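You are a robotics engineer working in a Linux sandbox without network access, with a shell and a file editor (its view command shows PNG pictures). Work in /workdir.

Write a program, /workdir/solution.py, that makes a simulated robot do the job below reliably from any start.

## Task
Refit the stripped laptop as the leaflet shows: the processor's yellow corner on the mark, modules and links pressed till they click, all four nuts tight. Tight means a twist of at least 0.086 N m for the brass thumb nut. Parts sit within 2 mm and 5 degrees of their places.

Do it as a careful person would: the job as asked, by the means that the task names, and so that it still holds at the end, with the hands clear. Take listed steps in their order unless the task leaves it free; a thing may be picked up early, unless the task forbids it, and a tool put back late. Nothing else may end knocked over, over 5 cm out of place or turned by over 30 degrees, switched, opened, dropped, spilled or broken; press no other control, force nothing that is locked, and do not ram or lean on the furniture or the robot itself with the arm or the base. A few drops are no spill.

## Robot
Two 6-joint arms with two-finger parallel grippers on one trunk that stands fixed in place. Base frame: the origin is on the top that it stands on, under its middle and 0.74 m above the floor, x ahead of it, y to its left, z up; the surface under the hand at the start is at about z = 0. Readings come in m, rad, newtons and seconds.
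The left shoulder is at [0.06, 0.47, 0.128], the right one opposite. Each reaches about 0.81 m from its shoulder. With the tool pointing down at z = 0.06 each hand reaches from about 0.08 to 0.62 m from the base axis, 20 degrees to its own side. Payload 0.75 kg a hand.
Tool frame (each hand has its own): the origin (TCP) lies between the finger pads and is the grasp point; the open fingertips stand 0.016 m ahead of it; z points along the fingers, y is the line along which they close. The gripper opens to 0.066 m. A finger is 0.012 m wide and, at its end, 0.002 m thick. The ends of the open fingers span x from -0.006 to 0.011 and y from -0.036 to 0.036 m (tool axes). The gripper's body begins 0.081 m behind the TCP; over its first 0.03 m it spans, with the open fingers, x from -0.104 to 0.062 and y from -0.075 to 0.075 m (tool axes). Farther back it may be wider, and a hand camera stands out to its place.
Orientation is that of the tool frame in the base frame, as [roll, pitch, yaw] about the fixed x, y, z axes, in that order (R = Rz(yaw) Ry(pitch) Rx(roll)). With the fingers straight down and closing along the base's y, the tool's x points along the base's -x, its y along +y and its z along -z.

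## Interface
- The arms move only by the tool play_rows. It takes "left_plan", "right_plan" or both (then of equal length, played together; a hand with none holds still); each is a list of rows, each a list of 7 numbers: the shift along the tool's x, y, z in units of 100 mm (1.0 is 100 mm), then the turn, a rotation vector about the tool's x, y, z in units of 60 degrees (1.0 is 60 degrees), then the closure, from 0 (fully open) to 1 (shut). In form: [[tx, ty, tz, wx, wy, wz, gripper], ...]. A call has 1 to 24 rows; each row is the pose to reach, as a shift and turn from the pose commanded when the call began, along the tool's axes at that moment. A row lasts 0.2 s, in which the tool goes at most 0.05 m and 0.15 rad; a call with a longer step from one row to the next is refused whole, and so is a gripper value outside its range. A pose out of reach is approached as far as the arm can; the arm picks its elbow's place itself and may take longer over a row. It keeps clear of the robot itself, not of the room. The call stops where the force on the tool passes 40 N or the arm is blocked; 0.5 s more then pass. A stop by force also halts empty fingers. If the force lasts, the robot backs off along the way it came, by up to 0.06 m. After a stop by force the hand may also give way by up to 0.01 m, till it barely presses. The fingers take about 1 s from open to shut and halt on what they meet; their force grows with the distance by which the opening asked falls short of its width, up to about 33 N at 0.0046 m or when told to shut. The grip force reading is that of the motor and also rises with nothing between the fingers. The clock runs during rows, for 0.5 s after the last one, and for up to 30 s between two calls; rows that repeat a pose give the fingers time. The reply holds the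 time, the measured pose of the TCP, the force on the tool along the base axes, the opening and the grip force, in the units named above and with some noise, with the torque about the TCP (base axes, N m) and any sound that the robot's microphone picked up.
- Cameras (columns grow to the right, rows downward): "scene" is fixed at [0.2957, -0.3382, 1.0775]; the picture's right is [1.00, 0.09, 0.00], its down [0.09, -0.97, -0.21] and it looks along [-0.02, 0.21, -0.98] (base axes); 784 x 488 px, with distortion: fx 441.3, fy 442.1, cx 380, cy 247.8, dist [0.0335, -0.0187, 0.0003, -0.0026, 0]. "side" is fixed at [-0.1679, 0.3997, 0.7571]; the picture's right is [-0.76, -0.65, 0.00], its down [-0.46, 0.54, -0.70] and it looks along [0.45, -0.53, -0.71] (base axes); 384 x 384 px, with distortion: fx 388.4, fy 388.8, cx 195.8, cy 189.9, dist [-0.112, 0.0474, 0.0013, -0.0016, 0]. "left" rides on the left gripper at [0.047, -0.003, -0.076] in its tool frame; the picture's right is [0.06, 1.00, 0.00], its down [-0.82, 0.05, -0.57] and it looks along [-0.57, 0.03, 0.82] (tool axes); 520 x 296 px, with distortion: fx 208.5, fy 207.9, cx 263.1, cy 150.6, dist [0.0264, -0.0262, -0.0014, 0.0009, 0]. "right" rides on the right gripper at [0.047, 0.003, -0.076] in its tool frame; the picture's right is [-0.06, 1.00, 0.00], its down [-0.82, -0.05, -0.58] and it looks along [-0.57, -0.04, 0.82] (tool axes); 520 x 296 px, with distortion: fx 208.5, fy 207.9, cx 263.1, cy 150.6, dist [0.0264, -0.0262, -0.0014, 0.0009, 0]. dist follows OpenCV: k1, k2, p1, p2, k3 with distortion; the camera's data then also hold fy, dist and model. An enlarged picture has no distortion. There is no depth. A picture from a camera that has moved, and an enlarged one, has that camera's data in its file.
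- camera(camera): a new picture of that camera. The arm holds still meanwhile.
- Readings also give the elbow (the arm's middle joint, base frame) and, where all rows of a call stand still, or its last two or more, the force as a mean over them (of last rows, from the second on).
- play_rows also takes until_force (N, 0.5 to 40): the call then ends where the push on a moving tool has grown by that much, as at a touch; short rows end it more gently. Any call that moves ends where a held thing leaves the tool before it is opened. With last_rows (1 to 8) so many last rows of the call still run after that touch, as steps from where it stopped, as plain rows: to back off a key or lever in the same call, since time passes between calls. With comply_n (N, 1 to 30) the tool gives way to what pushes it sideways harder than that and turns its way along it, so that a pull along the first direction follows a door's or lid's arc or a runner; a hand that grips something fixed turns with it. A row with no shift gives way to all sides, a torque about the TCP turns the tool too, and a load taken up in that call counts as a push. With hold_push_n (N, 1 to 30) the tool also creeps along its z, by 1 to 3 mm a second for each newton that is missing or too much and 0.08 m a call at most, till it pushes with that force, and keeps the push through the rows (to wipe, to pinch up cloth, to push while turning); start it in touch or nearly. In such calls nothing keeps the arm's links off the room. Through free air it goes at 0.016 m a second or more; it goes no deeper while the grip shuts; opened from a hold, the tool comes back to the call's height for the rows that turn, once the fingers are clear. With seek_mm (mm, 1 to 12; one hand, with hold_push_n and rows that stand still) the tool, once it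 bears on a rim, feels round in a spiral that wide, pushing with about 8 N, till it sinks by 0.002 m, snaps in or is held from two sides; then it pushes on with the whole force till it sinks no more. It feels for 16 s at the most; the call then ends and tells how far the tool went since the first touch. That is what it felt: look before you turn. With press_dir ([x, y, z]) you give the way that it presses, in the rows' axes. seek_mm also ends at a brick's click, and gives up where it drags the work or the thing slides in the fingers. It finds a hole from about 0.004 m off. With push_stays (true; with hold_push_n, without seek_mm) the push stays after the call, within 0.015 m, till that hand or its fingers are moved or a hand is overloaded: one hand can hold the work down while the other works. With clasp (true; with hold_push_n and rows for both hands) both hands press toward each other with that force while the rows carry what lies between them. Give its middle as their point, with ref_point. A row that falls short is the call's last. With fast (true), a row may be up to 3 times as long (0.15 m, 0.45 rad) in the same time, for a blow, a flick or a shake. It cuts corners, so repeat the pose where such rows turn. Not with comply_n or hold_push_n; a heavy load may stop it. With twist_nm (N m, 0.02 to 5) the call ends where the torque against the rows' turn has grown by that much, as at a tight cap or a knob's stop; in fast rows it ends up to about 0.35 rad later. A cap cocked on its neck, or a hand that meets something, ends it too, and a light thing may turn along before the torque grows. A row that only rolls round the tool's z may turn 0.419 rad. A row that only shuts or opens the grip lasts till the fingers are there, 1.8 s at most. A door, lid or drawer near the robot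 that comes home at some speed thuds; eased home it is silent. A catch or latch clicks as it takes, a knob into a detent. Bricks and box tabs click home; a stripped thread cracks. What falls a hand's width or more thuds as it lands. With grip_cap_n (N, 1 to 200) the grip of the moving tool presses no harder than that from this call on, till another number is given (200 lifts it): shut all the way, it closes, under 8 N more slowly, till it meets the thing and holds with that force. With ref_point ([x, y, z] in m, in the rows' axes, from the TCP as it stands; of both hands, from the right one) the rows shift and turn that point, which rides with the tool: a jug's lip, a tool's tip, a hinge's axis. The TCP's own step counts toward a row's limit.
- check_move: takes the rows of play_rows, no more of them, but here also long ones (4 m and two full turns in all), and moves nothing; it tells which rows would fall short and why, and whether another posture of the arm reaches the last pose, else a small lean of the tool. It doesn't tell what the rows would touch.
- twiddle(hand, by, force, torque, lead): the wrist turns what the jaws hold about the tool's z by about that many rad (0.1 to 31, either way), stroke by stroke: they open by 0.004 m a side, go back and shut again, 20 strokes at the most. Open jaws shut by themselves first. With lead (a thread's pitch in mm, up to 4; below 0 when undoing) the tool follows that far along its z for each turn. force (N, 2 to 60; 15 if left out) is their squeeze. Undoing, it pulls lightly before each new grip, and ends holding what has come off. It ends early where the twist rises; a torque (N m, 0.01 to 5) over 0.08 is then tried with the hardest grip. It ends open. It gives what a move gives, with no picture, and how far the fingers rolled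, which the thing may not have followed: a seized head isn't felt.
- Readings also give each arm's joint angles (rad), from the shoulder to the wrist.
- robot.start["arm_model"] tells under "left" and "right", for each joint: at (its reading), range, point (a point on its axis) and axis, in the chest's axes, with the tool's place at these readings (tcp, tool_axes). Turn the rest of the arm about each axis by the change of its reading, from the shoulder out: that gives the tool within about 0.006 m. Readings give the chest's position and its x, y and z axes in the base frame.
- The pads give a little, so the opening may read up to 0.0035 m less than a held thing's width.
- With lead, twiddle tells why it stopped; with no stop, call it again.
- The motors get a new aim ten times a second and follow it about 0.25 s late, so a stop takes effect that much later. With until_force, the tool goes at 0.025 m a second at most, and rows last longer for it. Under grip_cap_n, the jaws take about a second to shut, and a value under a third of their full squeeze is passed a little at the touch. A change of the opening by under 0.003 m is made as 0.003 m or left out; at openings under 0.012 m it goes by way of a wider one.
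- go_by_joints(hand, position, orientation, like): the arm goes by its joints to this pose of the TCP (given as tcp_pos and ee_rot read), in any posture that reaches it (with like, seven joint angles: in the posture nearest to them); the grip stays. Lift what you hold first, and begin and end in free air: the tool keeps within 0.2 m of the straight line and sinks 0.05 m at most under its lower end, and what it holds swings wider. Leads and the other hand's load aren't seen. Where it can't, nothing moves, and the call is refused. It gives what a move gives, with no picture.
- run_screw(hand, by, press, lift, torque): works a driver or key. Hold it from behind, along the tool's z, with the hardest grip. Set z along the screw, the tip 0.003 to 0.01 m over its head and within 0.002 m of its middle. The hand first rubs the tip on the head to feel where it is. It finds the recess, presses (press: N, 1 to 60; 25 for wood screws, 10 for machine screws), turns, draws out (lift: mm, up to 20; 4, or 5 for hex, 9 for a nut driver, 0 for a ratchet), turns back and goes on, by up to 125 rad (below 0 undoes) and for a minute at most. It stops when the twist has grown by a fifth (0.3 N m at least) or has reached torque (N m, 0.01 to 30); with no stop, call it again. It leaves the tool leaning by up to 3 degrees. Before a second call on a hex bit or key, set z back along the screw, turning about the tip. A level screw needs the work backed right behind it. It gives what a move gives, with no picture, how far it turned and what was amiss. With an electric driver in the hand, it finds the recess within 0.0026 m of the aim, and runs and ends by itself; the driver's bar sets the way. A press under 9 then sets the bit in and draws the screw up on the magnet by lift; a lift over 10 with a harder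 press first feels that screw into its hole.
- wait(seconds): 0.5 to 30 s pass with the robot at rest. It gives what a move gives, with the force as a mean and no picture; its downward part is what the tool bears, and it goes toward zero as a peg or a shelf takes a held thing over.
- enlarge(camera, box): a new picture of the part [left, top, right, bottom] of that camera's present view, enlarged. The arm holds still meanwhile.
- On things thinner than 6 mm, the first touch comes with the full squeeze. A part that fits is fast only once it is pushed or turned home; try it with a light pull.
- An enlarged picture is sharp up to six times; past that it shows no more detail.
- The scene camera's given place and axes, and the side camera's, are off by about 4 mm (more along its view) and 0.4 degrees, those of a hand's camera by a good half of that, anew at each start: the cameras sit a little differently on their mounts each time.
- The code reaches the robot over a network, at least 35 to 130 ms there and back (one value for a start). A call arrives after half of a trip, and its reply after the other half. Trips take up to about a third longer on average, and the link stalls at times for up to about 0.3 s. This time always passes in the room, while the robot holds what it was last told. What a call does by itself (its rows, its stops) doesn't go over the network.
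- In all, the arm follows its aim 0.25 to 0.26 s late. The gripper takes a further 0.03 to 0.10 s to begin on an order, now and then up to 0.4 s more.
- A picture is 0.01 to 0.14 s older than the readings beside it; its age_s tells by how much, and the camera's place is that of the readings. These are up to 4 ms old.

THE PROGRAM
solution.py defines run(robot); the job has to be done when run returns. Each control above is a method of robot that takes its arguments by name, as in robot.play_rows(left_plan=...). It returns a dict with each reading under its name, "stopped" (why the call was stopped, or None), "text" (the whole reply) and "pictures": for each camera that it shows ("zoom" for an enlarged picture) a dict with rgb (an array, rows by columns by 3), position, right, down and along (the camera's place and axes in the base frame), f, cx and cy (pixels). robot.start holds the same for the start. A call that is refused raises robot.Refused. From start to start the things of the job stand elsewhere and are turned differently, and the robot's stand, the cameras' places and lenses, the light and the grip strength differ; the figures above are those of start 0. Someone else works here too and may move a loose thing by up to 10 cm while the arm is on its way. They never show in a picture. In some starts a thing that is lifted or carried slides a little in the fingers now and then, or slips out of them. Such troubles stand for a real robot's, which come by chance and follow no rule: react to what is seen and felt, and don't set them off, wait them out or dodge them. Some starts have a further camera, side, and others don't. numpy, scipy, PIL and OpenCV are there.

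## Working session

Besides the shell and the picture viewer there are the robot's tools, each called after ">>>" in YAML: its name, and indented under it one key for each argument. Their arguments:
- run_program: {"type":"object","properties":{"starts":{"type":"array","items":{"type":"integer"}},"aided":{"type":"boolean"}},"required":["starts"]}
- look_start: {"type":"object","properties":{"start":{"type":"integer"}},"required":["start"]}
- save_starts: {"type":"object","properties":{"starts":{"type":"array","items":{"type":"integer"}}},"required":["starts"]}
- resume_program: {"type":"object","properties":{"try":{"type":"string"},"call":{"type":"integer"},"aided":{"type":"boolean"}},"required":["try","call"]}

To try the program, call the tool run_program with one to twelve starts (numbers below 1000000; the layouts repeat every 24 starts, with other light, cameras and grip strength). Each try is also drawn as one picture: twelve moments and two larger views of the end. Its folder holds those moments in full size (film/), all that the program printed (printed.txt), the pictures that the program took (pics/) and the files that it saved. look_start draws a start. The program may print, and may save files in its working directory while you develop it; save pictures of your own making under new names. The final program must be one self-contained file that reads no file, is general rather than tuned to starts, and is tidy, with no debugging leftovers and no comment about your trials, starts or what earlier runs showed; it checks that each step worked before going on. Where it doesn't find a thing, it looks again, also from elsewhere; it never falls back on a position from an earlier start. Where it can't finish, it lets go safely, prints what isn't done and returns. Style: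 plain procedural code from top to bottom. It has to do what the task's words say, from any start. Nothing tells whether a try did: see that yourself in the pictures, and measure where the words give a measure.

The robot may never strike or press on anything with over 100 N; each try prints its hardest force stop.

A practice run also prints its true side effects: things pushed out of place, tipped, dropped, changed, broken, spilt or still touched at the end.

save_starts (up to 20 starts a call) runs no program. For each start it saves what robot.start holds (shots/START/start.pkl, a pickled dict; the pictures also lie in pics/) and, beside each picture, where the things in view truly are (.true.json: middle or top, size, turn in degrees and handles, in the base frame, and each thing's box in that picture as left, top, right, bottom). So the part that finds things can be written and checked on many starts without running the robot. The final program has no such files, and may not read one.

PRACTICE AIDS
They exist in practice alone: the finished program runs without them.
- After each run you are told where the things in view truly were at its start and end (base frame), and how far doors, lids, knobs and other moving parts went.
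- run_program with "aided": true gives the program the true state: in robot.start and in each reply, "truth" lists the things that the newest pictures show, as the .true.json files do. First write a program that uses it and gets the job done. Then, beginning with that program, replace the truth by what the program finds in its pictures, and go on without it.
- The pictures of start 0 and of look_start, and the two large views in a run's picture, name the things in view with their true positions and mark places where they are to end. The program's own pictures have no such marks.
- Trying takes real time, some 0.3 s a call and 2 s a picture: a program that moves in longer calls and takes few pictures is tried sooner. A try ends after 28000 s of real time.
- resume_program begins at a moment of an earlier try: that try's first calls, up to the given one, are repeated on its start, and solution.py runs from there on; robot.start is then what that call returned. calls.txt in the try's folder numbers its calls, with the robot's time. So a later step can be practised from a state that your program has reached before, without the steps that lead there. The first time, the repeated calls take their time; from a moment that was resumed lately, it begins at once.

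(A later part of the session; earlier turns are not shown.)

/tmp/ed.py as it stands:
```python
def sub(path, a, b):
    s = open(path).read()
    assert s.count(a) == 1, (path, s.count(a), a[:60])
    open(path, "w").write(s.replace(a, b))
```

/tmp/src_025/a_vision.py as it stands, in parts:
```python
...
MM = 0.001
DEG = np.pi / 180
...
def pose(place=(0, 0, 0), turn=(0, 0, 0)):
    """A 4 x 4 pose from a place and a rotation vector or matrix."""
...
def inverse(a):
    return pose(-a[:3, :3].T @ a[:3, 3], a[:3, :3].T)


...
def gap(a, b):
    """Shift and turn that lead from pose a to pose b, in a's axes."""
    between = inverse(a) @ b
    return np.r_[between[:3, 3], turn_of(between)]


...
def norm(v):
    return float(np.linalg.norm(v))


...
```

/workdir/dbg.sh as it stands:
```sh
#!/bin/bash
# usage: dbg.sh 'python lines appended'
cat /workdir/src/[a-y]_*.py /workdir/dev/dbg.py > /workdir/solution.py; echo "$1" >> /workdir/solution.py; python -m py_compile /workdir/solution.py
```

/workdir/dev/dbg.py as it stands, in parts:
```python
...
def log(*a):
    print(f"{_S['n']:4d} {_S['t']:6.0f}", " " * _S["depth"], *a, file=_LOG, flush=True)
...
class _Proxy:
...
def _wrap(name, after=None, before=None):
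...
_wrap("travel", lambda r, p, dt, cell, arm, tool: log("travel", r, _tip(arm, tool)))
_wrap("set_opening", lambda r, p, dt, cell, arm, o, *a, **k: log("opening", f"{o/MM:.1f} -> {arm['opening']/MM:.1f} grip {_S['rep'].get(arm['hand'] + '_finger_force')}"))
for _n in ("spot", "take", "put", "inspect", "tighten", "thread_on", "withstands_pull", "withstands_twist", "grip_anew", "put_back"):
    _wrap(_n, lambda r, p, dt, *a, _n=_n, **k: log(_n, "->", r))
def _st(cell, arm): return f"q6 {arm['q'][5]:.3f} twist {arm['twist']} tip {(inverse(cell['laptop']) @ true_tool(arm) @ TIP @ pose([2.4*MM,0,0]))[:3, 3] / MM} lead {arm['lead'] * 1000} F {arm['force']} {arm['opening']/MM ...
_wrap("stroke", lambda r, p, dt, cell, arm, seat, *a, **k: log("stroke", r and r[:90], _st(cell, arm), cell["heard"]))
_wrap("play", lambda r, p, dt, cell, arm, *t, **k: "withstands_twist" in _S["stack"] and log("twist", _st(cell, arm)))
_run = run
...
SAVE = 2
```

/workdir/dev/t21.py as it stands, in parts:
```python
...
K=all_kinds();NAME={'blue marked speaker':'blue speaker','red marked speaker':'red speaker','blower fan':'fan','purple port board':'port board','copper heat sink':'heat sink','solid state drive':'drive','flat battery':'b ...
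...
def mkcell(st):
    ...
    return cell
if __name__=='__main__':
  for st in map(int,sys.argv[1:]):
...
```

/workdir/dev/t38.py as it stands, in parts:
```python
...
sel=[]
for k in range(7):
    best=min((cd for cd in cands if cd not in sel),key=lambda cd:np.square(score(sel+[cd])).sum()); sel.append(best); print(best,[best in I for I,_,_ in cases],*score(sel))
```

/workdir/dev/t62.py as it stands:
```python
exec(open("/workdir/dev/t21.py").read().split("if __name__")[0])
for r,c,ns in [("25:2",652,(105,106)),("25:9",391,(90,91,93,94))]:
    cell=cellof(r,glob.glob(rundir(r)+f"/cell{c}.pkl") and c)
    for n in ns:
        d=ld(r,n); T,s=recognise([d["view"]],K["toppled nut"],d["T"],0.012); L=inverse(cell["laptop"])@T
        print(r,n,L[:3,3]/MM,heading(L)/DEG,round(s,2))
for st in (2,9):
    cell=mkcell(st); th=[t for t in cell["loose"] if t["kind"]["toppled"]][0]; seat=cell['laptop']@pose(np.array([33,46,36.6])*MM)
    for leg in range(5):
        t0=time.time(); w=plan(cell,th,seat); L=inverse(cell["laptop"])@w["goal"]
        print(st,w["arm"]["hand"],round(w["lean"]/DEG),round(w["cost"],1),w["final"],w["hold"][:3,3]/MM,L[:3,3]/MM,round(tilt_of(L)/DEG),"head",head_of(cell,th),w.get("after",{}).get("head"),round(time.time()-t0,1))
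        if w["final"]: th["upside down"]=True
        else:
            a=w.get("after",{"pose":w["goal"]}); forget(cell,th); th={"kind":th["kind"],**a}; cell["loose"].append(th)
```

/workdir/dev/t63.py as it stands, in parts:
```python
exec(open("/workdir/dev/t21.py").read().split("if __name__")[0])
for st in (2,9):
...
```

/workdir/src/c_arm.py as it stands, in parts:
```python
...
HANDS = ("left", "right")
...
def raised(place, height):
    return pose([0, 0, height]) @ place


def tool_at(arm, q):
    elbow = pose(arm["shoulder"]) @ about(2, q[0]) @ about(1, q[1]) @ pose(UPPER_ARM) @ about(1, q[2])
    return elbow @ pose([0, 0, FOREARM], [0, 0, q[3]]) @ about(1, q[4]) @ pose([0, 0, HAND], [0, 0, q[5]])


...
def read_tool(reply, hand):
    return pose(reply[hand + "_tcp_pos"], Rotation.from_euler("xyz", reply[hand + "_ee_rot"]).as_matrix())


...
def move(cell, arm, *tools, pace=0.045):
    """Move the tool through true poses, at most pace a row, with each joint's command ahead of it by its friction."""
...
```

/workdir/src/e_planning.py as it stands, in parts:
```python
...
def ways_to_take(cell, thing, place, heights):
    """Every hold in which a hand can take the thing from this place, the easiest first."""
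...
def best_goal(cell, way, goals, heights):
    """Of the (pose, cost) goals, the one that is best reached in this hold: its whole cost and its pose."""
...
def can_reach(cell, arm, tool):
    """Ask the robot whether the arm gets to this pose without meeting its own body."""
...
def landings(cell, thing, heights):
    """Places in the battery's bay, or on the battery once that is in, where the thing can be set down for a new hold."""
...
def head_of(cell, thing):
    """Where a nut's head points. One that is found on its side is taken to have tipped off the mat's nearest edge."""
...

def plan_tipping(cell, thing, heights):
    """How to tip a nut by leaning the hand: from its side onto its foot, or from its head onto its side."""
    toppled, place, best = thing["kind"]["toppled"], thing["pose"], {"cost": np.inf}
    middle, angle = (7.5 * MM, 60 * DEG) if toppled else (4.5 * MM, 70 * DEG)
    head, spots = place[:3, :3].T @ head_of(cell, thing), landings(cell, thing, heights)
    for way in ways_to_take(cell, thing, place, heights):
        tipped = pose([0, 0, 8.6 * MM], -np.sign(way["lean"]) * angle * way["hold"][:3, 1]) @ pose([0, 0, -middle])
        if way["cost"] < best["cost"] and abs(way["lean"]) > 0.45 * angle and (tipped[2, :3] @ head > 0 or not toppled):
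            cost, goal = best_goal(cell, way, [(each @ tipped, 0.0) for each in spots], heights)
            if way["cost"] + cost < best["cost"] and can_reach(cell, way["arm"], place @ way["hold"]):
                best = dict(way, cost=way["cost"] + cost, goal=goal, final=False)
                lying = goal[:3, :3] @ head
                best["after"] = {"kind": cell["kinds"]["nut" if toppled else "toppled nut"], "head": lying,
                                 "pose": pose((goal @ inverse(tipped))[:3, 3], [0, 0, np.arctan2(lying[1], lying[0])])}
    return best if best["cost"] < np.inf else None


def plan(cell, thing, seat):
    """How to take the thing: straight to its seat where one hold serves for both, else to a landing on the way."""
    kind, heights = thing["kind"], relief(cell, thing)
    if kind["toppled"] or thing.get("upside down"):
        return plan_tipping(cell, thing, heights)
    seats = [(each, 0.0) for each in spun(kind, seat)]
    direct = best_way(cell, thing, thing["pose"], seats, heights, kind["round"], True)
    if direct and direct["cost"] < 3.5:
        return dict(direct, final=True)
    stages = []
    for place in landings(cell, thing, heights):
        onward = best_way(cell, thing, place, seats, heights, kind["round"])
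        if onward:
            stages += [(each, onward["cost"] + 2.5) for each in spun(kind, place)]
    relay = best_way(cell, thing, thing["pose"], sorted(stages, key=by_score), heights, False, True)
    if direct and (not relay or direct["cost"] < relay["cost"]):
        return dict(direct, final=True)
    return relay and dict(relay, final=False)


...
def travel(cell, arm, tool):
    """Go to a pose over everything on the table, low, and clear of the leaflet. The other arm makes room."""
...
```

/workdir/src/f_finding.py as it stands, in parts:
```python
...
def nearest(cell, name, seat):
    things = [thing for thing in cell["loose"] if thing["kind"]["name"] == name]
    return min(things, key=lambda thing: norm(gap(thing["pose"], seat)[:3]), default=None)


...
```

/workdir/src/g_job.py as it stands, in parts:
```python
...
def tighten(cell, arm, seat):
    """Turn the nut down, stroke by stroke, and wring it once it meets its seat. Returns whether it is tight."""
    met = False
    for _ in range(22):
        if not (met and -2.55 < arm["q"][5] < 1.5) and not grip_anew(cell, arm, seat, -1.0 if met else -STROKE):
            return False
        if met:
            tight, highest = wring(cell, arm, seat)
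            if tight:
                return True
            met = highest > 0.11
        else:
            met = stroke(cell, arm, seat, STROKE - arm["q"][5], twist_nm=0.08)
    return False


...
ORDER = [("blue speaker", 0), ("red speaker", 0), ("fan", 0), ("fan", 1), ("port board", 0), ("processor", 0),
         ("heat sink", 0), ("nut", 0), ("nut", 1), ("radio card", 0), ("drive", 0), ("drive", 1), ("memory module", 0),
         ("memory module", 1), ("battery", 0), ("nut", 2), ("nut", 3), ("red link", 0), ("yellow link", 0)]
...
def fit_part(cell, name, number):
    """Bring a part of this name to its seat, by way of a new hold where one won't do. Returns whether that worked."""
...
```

```bash
cd /workdir && cat /tmp/ed.py; python - <<'EOF'
import re
p="/workdir/src/e_planning.py"; s=open(p).read()
a=s.index("def plan_tipping"); b=s.index("def plan(cell")
s=s[:a]+'''def plan_tipping(cell, thing, heights):
    """How to tip a nut by leaning the hand: from its head onto its side, or from its side onto its foot.

    Where there is no room for the latter, the nut is first carried off and laid with its head away from the robot."""
    place, best = thing["pose"], {"cost": np.inf}
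    head, spots = place[:3, :3].T @ head_of(cell, thing), landings(cell, thing, heights)
    middle, tips = (7.5 * MM, [(60 * DEG, True), (0, False)]) if thing["kind"]["toppled"] else (4.5 * MM, [(70 * DEG, False)])
    for way in ways_to_take(cell, thing, place, heights):
        for angle, stands in tips:
            tipped = pose([0, 0, 8.6 * MM], -np.sign(way["lean"]) * angle * way["hold"][:3, 1]) @ pose([0, 0, -middle])
            if way["cost"] > best["cost"] or abs(way["lean"]) < 0.45 * angle or (stands and tipped[2, :3] @ head < 0):
                continue
            goals = [(spot @ tipped, 0.0 if stands else 7 - 3 * (spot @ tipped)[0, :3] @ head) for spot in spots]
            cost, goal = best_goal(cell, way, goals, heights)
            if way["cost"] + cost < best["cost"] and can_reach(cell, way["arm"], place @ way["hold"]):
                lying = goal[:3, :3] @ head
                after = {"kind": cell["kinds"]["nut" if stands else "toppled nut"], "head": lying,
                         "pose": pose((goal @ inverse(tipped))[:3, 3], [0, 0, np.arctan2(lying[1], lying[0])])}
                best = dict(way, cost=way["cost"] + cost, goal=goal, final=False, after=after)
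    return best if best["cost"] < np.inf else None


'''+s[b:]
open(p,"w").write(s)
p="/workdir/dev/t62.py"; s=open(p).read()
s=s[:s.index("for r,c")]+s[s.index("for st in"):]
s=s.replace("range(5)","range(7)")
open(p,"w").write(s)
EOF
python dev/t62.py
```

```text
def sub(path, a, b):
    s = open(path).read()
    assert s.count(a) == 1, (path, s.count(a), a[:60])
    open(path, "w").write(s.replace(a, b))
2 left 0 4.1 False [ 2.4  0.  21. ] [-65.  -70.   18.1] 0 head [-1. -0. -0.] [ 1. -0.  0.] 0.3
2 left 28 0.4 False [ 6.   0.  20.4] [  4.6 -74.6  21.9] 60 head [1. 0. 0.] [-0.4 -0.4  0.9] 0.1
2 right 0 0.1 True [-2.4  0.  19. ] [33.  46.  36.6] 0 head [-0.  0. -1.] None 0.6
2 left 35 8.1 False [-7.8  0.  17.7] [ 69.2 -70.   24.1] 70 head [-0.  0. -1.] [-0.  -0.9 -0.3] 1.6
2 right 28 1.2 False [ 6.   0.  20.4] [ -4.6 -74.6  21.9] 60 head [-0. -1. -0.] [-0.4  0.4  0.9] 0.2
2 right 0 0.1 True [-0.  -2.4 19. ] [33.  46.  36.6] 0 head [-0. -0. -1.] None 0.7
2 left 35 8.1 False [-0.  -7.8 17.7] [ 69.2 -70.   24.1] 70 head [-0. -0. -1.] [-0.  -0.9 -0.3] 1.5
9 left 0 4.1 False [ 2.4  0.  21. ] [-65.  -70.   18.1] 0 head [-1. -0. -0.] [ 1. -0.  0.] 0.2
9 left 28 0.4 False [ 6.   0.  20.4] [  4.6 -74.6  21.9] 60 head [1. 0. 0.] [-0.4 -0.4  0.9] 0.1
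9 right 0 0.2 True [-2.3 -0.6 19. ] [33.  46.  36.6] 0 head [-0.  0. -1.] None 0.7
9 left 35 8.1 False [-7.8  0.  17.7] [ 69.2 -70.   24.1] 70 head [-0.  0. -1.] [-0.  -0.9 -0.3] 2.0
9 right 28 1.3 False [ 6.   0.  20.4] [ -4.6 -74.6  21.9] 60 head [-0. -1. -0.] [-0.4  0.4  0.9] 0.2
9 right 0 0.2 True [ 0.6 -2.3 19. ] [33.  46.  36.6] 0 head [-0. -0. -1.] None 0.7
9 left 35 8.1 False [-0.  -7.8 17.7] [ 69.2 -70.   24.1] 70 head [-0. -0. -1.] [-0.  -0.9 -0.3] 1.7
```

```bash
cd /workdir && python - <<'EOF'
exec(open("/tmp/ed.py").read())
p="/workdir/dev/dbg.py"
sub(p,'''for _n in ("spot", "take", "put", "inspect", "tighten", "thread_on", "withstands_pull", "withstands_twist", "grip_anew", "put_back"):
    _wrap(_n, lambda r, p, dt, *a, _n=_n, **k: log(_n, "->", r))''','''for _n in ("spot", "take", "put", "tighten", "thread_on", "withstands_pull", "grip_anew", "put_back", "grip"):
    _wrap(_n, lambda r, p, dt, *a, _n=_n, **k: log(_n, "->", r))
_wrap("inspect", lambda r, p, dt, *a, **k: log("inspect ->", r / [MM, MM, DEG, DEG]))
_wrap("settle", lambda r, p, dt, cell, thing, seat, fitted, doubt: log("settle", fitted, doubt))
def _b_wring(*a): _S["tw"] = []
_wrap("wring", lambda r, p, dt, cell, arm, seat: log("wring ->", r, " ".join(f"{100*t:.0f}" for t in _S["tw"]), _st(cell, arm), cell["heard"]), _b_wring)
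def _a_stroke(r, p, dt, cell, arm, seat, angle, **k):
    if "wring" in _S["stack"]:
        _S["tw"].append(arm["twist"]); print(_S["n"], "wring", r, _st(cell, arm), file=_FINE, flush=True)
    else: log("stroke", f"{angle:.2f}", r and r[:90], _st(cell, arm), cell["heard"])''')
sub(p,'''_wrap("stroke", lambda r, p, dt, cell, arm, seat, *a, **k: log("stroke", r and r[:90], _st(cell, arm), cell["heard"]))
_wrap("play", lambda r, p, dt, cell, arm, *t, **k: "withstands_twist" in _S["stack"] and log("twist", _st(cell, arm)))''','''_wrap("stroke", _a_stroke)''')
EOF
python -c "import pyflakes" ; cat > dev/t64.py <<'EOF'
# mock robot: ideal arm, to catch plain errors in the job code
import os; os.makedirs("/tmp/mock",exist_ok=True); os.chdir("/tmp/mock")
exec(open("/workdir/dev/t21.py").read().split("if __name__")[0])
exec(open("/workdir/dev/dbg.py").read()); SAVE=0
cell=mkcell(int(sys.argv[1])); cell.update(mirages=[],heard=[]); _S["cell"]=cell
class R:
    class Refused(Exception): pass
    start={}
    cmd={a["hand"]:tool_at(a,a["q"]) for a in cell["arms"]}; op={"left":.066,"right":.066}; t=0; w=.015
    def rep(s):
        r={"stopped":None,"time":s.t,"heard":"snap"}
        for h in HANDS:
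            T=s.cmd[h]; r.update({h+"_tcp_pos":T[:3,3].tolist(),h+"_ee_rot":Rotation.from_matrix(T[:3,:3]).as_euler("xyz").tolist(),h+"_opening":s.op[h],h+"_force":[0,0,0],h+"_moment":[0,0,0.2]})
        return r
    def play_rows(s,**k):
        for a in cell["arms"]:
            h=a["hand"]; rows=k.get(h+"_plan")
            if rows:
                assert 1<=len(rows)<=24; x=np.array(rows[-1]); s.t+=.2*len(rows)+.5
                prev=np.zeros(6)
                for r in rows:
                    A=pose(prev[:3]*.1,prev[3:]*np.pi/3); prev=np.array(r[:6]); B=pose(prev[:3]*.1,prev[3:]*np.pi/3); d=gap(A,B)
                    assert norm(d[:3])<.05 and norm(d[3:])<.15,(d,_S["stack"])
                s.cmd[h]=s.cmd[h]@pose(x[:3]*.1,x[3:6]*np.pi/3); s.op[h]=max(.066*(1-x[6]),s.w if x[6]==1 else 0)
        r=s.rep()
        if "stroke" in _S["stack"] and "twist_nm" in k and np.random.rand()<.2: r["stopped"]="twist"
        if "withstands_pull" in _S["stack"]:
            for h in HANDS: r[h+"_force"]=[0,0,-8]
        return r
    def go_by_joints(s,**k): return s.rep()
rob=R(); cell["robot"]=_Proxy(rob)
look=lambda cell,arm,points=None:{"q":arm["q"]}
close_look=lambda cell,arm,*a:{"q":arm["q"]}
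learn=lambda *a,**k:True
match=lambda views,model,guess,*a,**k:(guess,0.9)
def spot(cell,thing,way): rob.w=way["width"]; travel(cell, way["arm"], raised(thing["pose"] @ way["hold"] @ pose([0, 0, -0.03]), 0.025)); return True
def lower(cell,arm,target,beyond): pass
friction_leads=lambda arm,q:(np.zeros(6),np.zeros(6))
def search(cell,name,seat):
    if nearest(cell,name,seat) is None: cell["loose"].append(dict(kind=K[name],pose=cell["laptop"]@pose([-.25,0,.008])))
    return nearest(cell,name,seat)
for n,k in ORDER:
    print(n,k,fit_part(cell,n,k),round(rob.t),_S["n"],cell["doubts"])
EOF
python dev/t64.py 2 2>&1 | tail -30; grep -E "wring|stroke|dbg error|plan nut" /tmp/mock/log.txt | head -30
```

```text
Still running in the background as job /tmp/bash_jobs.1000/8399f468abc5 (pid 8347).Traceback (most recent call last):
  File "<string>", line 1, in <module>
    import pyflakes
ModuleNotFoundError: No module named 'pyflakes'
```

```bash
kill -- -$(cat /tmp/bash_jobs.1000/8399f468abc5/pid); wc -l /tmp/mock/log.txt; tail -20 /tmp/mock/log.txt | cut -c1-220; grep -E "RESULT" /tmp/mock/log.txt | cut -c1-150; grep -E "wring|stroke|dbg error|plan nut" /tmp/mock/log.txt | cut -c1-200 | head -30
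```

```text
2313 /tmp/mock/log.txt
1328   1199   travel None off [ 0. -0.  0.] rot [ 0. -0. -0.] F [0 0 0]
1328   1199   plan nut [-250.0 0.0 8.0 h0.0 t0.0] left lean 0 cost 14.5 final True open 31 hold [ 0.   2.4 21.5] goal [-33.0 46.0 36.6 h80.0 t0.0] 10s
1329   1200      REPLY play_rows None {'stopped': None, 'time': 1199.60000000002, 'heard': 'snap', 'left_tcp_pos': [0.3088000000000005, 0.2089999999999994, 0.05150000000000011], 'left_ee_rot': [-3.1415926535897927, 6.661
1329   1200    travel None off [ 0. -0.  0.] rot [ 0. -0.  0.] F [0 0 0]
1330   1201      REPLY play_rows None {'stopped': None, 'time': 1200.7000000000198, 'heard': 'snap', 'left_tcp_pos': [0.3088000000000005, 0.2089999999999994, 0.05150000000000011], 'left_ee_rot': [-3.1415926535897927, 6.6
1330   1201    opening 31.0 -> 31.0 grip None
1331   1201       REPLY play_rows None {'stopped': None, 'time': 1201.4000000000199, 'heard': 'snap', 'left_tcp_pos': [0.3088000000000005, 0.20899999999999958, 0.04871428571428591], 'left_ee_rot': [-3.1415926535897927, 4
1332   1202       REPLY play_rows None {'stopped': None, 'time': 1202.10000000002, 'heard': 'snap', 'left_tcp_pos': [0.30880000000000024, 0.20899999999999985, 0.04592857142857144], 'left_ee_rot': [3.141592653589793, 0.0,
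1333   1203       REPLY play_rows None {'stopped': None, 'time': 1202.80000000002, 'heard': 'snap', 'left_tcp_pos': [0.30880000000000013, 0.20899999999999985, 0.04314285714285707], 'left_ee_rot': [-3.141592653589793, 0.0
1334   1204       REPLY play_rows None {'stopped': None, 'time': 1203.50000000002, 'heard': 'snap', 'left_tcp_pos': [0.3088000000000001, 0.2089999999999999, 0.04035714285714304], 'left_ee_rot': [3.141592653589793, 0.0, 3
1335   1204       REPLY play_rows None {'stopped': None, 'time': 1204.20000000002, 'heard': 'snap', 'left_tcp_pos': [0.3088, 0.20899999999999988, 0.03757142857142854], 'left_ee_rot': [3.141592653589793, 0.0, 3.1415926535
1336   1205       REPLY play_rows None {'stopped': None, 'time': 1204.90000000002, 'heard': 'snap', 'left_tcp_pos': [0.3088000000000001, 0.209, 0.03478571428571418], 'left_ee_rot': [-3.141592653589793, 2.220446049250313e
1337   1206       REPLY play_rows None {'stopped': None, 'time': 1205.6000000000201, 'heard': 'snap', 'left_tcp_pos': [0.30879999999999996, 0.20900000000000007, 0.03199999999999998], 'left_ee_rot': [3.141592653589793, 0.
1337   1206     steer True 7 off [-0.  0. -0.] rot [ 0. -0.  0.] F [0 0 0]
1337   1206    grip -> False
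1338   1207     REPLY play_rows None {'stopped': None, 'time': 1207.3000000000202, 'heard': 'snap', 'left_tcp_pos': [0.30880000000000046, 0.2089999999999996, 0.06199999999999997], 'left_ee_rot': [-3.1415926535897927, 4.4
1338   1207   take -> False
1338   1207   plan nut [-250.0 0.0 8.0 h0.0 t0.0] left lean 0 cost 14.5 final True open 31 hold [ 0.   2.4 21.5] goal [-33.0 46.0 36.6 h80.0 t0.0] 11s
1339   1208     REPLY play_rows None {'stopped': None, 'time': 1208.2000000000203, 'heard': 'snap', 'left_tcp_pos': [0.3088000000000004, 0.20899999999999955, 0.08450000000000014], 'left_ee_rot': [-3.1415926535897927, 4.4
1339   1208   travel None off [ 0. -0.  0.] rot [ 0. -0. -0.] F [0 0 0]
 158    140  RESULT blue speaker 0 False None None
 318    282  RESULT red speaker 0 False None None
 479    428  RESULT fan 0 False None None
 633    562  RESULT fan 1 False None None
 793    708  RESULT port board 0 False None None
 954    857  RESULT processor 0 False None None
1115   1008  RESULT heat sink 0 False None None
1271   1148  RESULT nut 0 False None None
1115   1008   plan nut [-253.0 -128.0 0.0 h91.1 t0.0] left lean 0 cost 4.1 final False open 31 hold [ 2.4  0.  21. ] goal [-65.0 -70.0 18.1 h-90.0 t0.0] 0s
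1117   1013   plan nut [-253.0 -128.0 0.0 h91.1 t0.0] left lean 0 cost 4.0 final False open 31 hold [ 2.4  0.  21. ] goal [-65.0 -70.0 18.1 h-90.0 t0.0] 0s
1127   1021   plan nut [-253.0 -128.0 0.0 h91.1 t0.0] left lean 0 cost 4.0 final False open 31 hold [ 2.4  0.  21. ] goal [-65.0 -70.0 18.1 h-90.0 t0.0] 0s
1128   1022   plan nut [-253.0 -128.0 0.0 h91.1 t0.0] left lean 0 cost 4.0 final False open 31 hold [ 2.4  0.  21. ] goal [-65.0 -70.0 18.1 h-90.0 t0.0] 0s
1138   1031   plan nut [-253.0 -128.0 0.0 h91.1 t0.0] left lean 0 cost 4.0 final False open 31 hold [ 2.4  0.  21. ] goal [-65.0 -70.0 18.1 h-90.0 t0.0] 0s
1139   1032   plan nut [-253.0 -128.0 0.0 h91.1 t0.0] left lean 0 cost 4.0 final False open 31 hold [ 2.4  0.  21. ] goal [-65.0 -70.0 18.1 h-90.0 t0.0] 0s
1149   1041   plan nut [-250.0 0.0 8.0 h0.0 t0.0] left lean 0 cost 16.6 final False open 31 hold [-0.6  2.3 21.5] goal [-35.0 -70.0 17.0 h0.0 t0.0] 7s
1151   1043   plan nut [-250.0 0.0 8.0 h0.0 t0.0] left lean 10 cost 16.6 final False open 31 hold [-0.8  3.  21.7] goal [0.0 -70.0 17.0 h20.0 t0.0] 7s
1161   1052   plan nut [-250.0 0.0 8.0 h0.0 t0.0] left lean 10 cost 16.6 final False open 31 hold [-0.8  3.  21.7] goal [0.0 -70.0 17.0 h20.0 t0.0] 7s
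1162   1053   plan nut [-250.0 0.0 8.0 h0.0 t0.0] left lean 10 cost 16.6 final False open 31 hold [-0.8  3.  21.7] goal [0.0 -70.0 17.0 h20.0 t0.0] 7s
1172   1061   plan nut [-250.0 0.0 8.0 h0.0 t0.0] left lean 10 cost 16.6 final False open 31 hold [-0.8  3.  21.7] goal [0.0 -70.0 17.0 h20.0 t0.0] 7s
1173   1062   plan nut [-250.0 0.0 8.0 h0.0 t0.0] left lean 10 cost 16.6 final False open 31 hold [-0.8  3.  21.7] goal [0.0 -70.0 17.0 h20.0 t0.0] 7s
1183   1071   plan nut [-250.0 0.0 8.0 h0.0 t0.0] left lean 10 cost 16.6 final False open 31 hold [-0.8  3.  21.7] goal [0.0 -70.0 17.0 h20.0 t0.0] 9s
1184   1072   plan nut [-250.0 0.0 8.0 h0.0 t0.0] left lean 10 cost 16.6 final False open 31 hold [-0.8  3.  21.7] goal [0.0 -70.0 17.0 h20.0 t0.0] 10s
1194   1081   plan nut [-250.0 0.0 8.0 h0.0 t0.0] left lean 10 cost 16.6 final False open 31 hold [-0.8  3.  21.7] goal [0.0 -70.0 17.0 h20.0 t0.0] 9s
1195   1082   plan nut [-250.0 0.0 8.0 h0.0 t0.0] left lean 10 cost 16.6 final False open 31 hold [-0.8  3.  21.7] goal [0.0 -70.0 17.0 h20.0 t0.0] 10s
1205   1090   plan nut [-250.0 0.0 8.0 h0.0 t0.0] left lean 10 cost 16.6 final False open 31 hold [-0.8  3.  21.7] goal [0.0 -70.0 17.0 h20.0 t0.0] 9s
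1206   1091   plan nut [-250.0 0.0 8.0 h0.0 t0.0] left lean 10 cost 16.6 final False open 31 hold [-0.8  3.  21.7] goal [0.0 -70.0 17.0 h20.0 t0.0] 9s
1216   1100   plan nut [-250.0 0.0 8.0 h0.0 t0.0] left lean 10 cost 16.6 final False open 31 hold [-0.8  3.  21.7] goal [0.0 -70.0 17.0 h20.0 t0.0] 8s
1217   1101   plan nut [-250.0 0.0 8.0 h0.0 t0.0] left lean 10 cost 16.6 final False open 31 hold [-0.8  3.  21.7] goal [0.0 -70.0 17.0 h20.0 t0.0] 8s
1227   1110   plan nut [-250.0 0.0 8.0 h0.0 t0.0] left lean 10 cost 16.6 final False open 31 hold [-0.8  3.  21.7] goal [0.0 -70.0 17.0 h20.0 t0.0] 9s
1228   1111   plan nut [-250.0 0.0 8.0 h0.0 t0.0] left lean 10 cost 16.6 final False open 31 hold [-0.8  3.  21.7] goal [0.0 -70.0 17.0 h20.0 t0.0] 9s
1238   1119   plan nut [-250.0 0.0 8.0 h0.0 t0.0] left lean 10 cost 16.6 final False open 31 hold [-0.8  3.  21.7] goal [0.0 -70.0 17.0 h20.0 t0.0] 9s
1239   1120   plan nut [-250.0 0.0 8.0 h0.0 t0.0] left lean 10 cost 16.6 final False open 31 hold [-0.8  3.  21.7] goal [0.0 -70.0 17.0 h20.0 t0.0] 11s
1249   1129   plan nut [-250.0 0.0 8.0 h0.0 t0.0] left lean 10 cost 16.6 final False open 31 hold [-0.8  3.  21.7] goal [0.0 -70.0 17.0 h20.0 t0.0] 9s
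1250   1130   plan nut [-250.0 0.0 8.0 h0.0 t0.0] left lean 10 cost 16.6 final False open 31 hold [-0.8  3.  21.7] goal [0.0 -70.0 17.0 h20.0 t0.0] 10s
1260   1139   plan nut [-250.0 0.0 8.0 h0.0 t0.0] left lean 10 cost 16.6 final False open 31 hold [-0.8  3.  21.7] goal [0.0 -70.0 17.0 h20.0 t0.0] 9s
1261   1140   plan nut [-250.0 0.0 8.0 h0.0 t0.0] left lean 10 cost 16.6 final False open 31 hold [-0.8  3.  21.7] goal [0.0 -70.0 17.0 h20.0 t0.0] 8s
1271   1148   plan nut [-250.0 0.0 8.0 h0.0 t0.0] left lean 0 cost 14.5 final True open 31 hold [ 0.   2.4 21.5] goal [-33.0 46.0 36.6 h80.0 t0.0] 11s
1273   1150   plan nut [-250.0 0.0 8.0 h0.0 t0.0] left lean 0 cost 14.5 final True open 31 hold [ 0.   2.4 21.5] goal [-33.0 46.0 36.6 h80.0 t0.0] 9s
```

```bash
cd /workdir && python - <<'EOF'
exec(open("/tmp/ed.py").read())
p="/workdir/dev/t64.py"
sub(p,"def lower(cell,arm,target,beyond): pass","def lower(cell,arm,target,beyond): move(cell,arm,target)")
sub(p,"for n,k in ORDER:","for n,k in [('nut',0),('radio card',0),('processor',0)]:")
EOF
timeout 120 python dev/t64.py 2 2>&1 | tail -30; grep -E "wring|stroke|dbg error|plan |settle|inspect" /tmp/mock/log.txt | cut -c1-200 | head -40
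```

```text
nut 0 True 161 123 []
radio card 0 True 192 151 []
processor 0 True 221 179 []
   0      0   plan nut [-253.0 -128.0 0.0 h91.1 t0.0] left lean 0 cost 4.1 final False open 31 hold [ 2.4  0.  21. ] goal [-65.0 -70.0 18.1 h-90.0 t0.0] 0s
   4      5   plan nut [-253.0 -128.0 0.0 h91.1 t0.0] left lean 0 cost 4.0 final False open 31 hold [ 2.4  0.  21. ] goal [-65.0 -70.0 18.1 h-90.0 t0.0] 0s
  28     30   plan nut [-65.0 -70.0 17.0 h90.0 t0.0] left lean -28 cost 0.7 final False open 31 hold [ 1.8 -0.  22.6] goal [4.6 -74.6 21.9 h-45.0 t60.0] 0s
  30     33   plan nut [-65.0 -70.0 17.0 h90.0 t0.0] left lean -28 cost 0.6 final False open 31 hold [ 1.8 -0.  22.6] goal [4.6 -74.6 21.9 h-45.0 t60.0] 0s
  54     59   plan nut [0.0 -70.0 17.0 h-45.0 t0.0] right lean 0 cost 0.2 final True open 31 hold [-1.7  1.7 19. ] goal [33.0 46.0 36.6 h0.0 t0.0] 1s
  58     66   plan nut [0.0 -70.0 17.0 h-45.0 t0.0] right lean 0 cost 0.0 final True open 31 hold [-1.7  1.7 19. ] goal [33.0 46.0 36.6 h0.0 t0.0] 1s
  81     98    stroke 5.50 None q6 2.744 twist 0.2 tip [33. 46. 39.] lead [ 0.  0. -0. -0.  0.  0.] F [0 0 0] 15.0 ['snap', 'snap', 'snap', 'snap', 'snap', 'snap', 'snap', 'snap', 'snap', 'snap', 'sna
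  96    126    stroke 5.49 None q6 2.744 twist 0.2 tip [33.  46.  34.7] lead [ 0.  0. -0. -0.  0.  0.] F [0 0 0] 15.0 ['snap', 'snap', 'snap', 'snap', 'snap', 'snap', 'snap', 'snap', 'snap', 'snap', '
 108    149    stroke 5.49 twist q6 0.467 twist 0.2 tip [33.  46.  34.9] lead [0. 0. 0. 0. 0. 0.] F [0 0 0] 15.0 ['snap', 'snap', 'snap', 'snap', 'snap', 'snap', 'snap', 'snap', 'snap', 'snap', 'snap'
 119    157    wring -> (np.True_, 0.2) 20 20 20 20 20 20 20 20 20 20 20 q6 0.512 twist 0.2 tip [33.  46.  34.9] lead [-0.  0. -0.  0.  0. -0.] F [0 0 0] 15.0 ['snap', 'snap', 'snap', 'snap', 'snap', 
 123    161   inspect -> [0. 0. 0. 0.]
 123    161   settle True None
 123    161   plan radio card [-330.0 -36.0 15.5 h0.0 t0.0] left lean 35 cost 1.0 final True open 37 hold [-11.8   0.   16.8] goal [120.0 -31.0 22.6 h0.0 t0.0] 0s
 127    169   plan radio card [-330.0 -36.0 15.5 h0.0 t0.0] left lean 35 cost 0.8 final True open 37 hold [-11.8   0.   16.8] goal [120.0 -31.0 22.6 h0.0 t0.0] 0s
 151    192   inspect -> [0. 0. 0. 0.]
 151    192   settle True None
 151    192   plan processor [315.0 76.0 15.7 h0.0 t0.0] right lean 0 cost 0.3 final True open 46 hold [ 0.   2.4 18.3] goal [-0.0 62.0 22.6 h0.0 t0.0] 0s
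 155    199   plan processor [315.0 76.0 15.7 h0.0 t0.0] right lean 0 cost 0.2 final True open 46 hold [ 0.   2.4 18.3] goal [-0.0 62.0 22.6 h0.0 t0.0] 0s
 179    221   inspect -> [0. 0. 0. 0.]
 179    221   settle True None
```

```bash
cd /workdir && ./dbg.sh '' && cp -r src /tmp/src_027 && df -h /workdir | tail -1 && du -sh runs
```

```text
/dev/vda        252G  9.1G   73G  12% /
6.4G	runs
```

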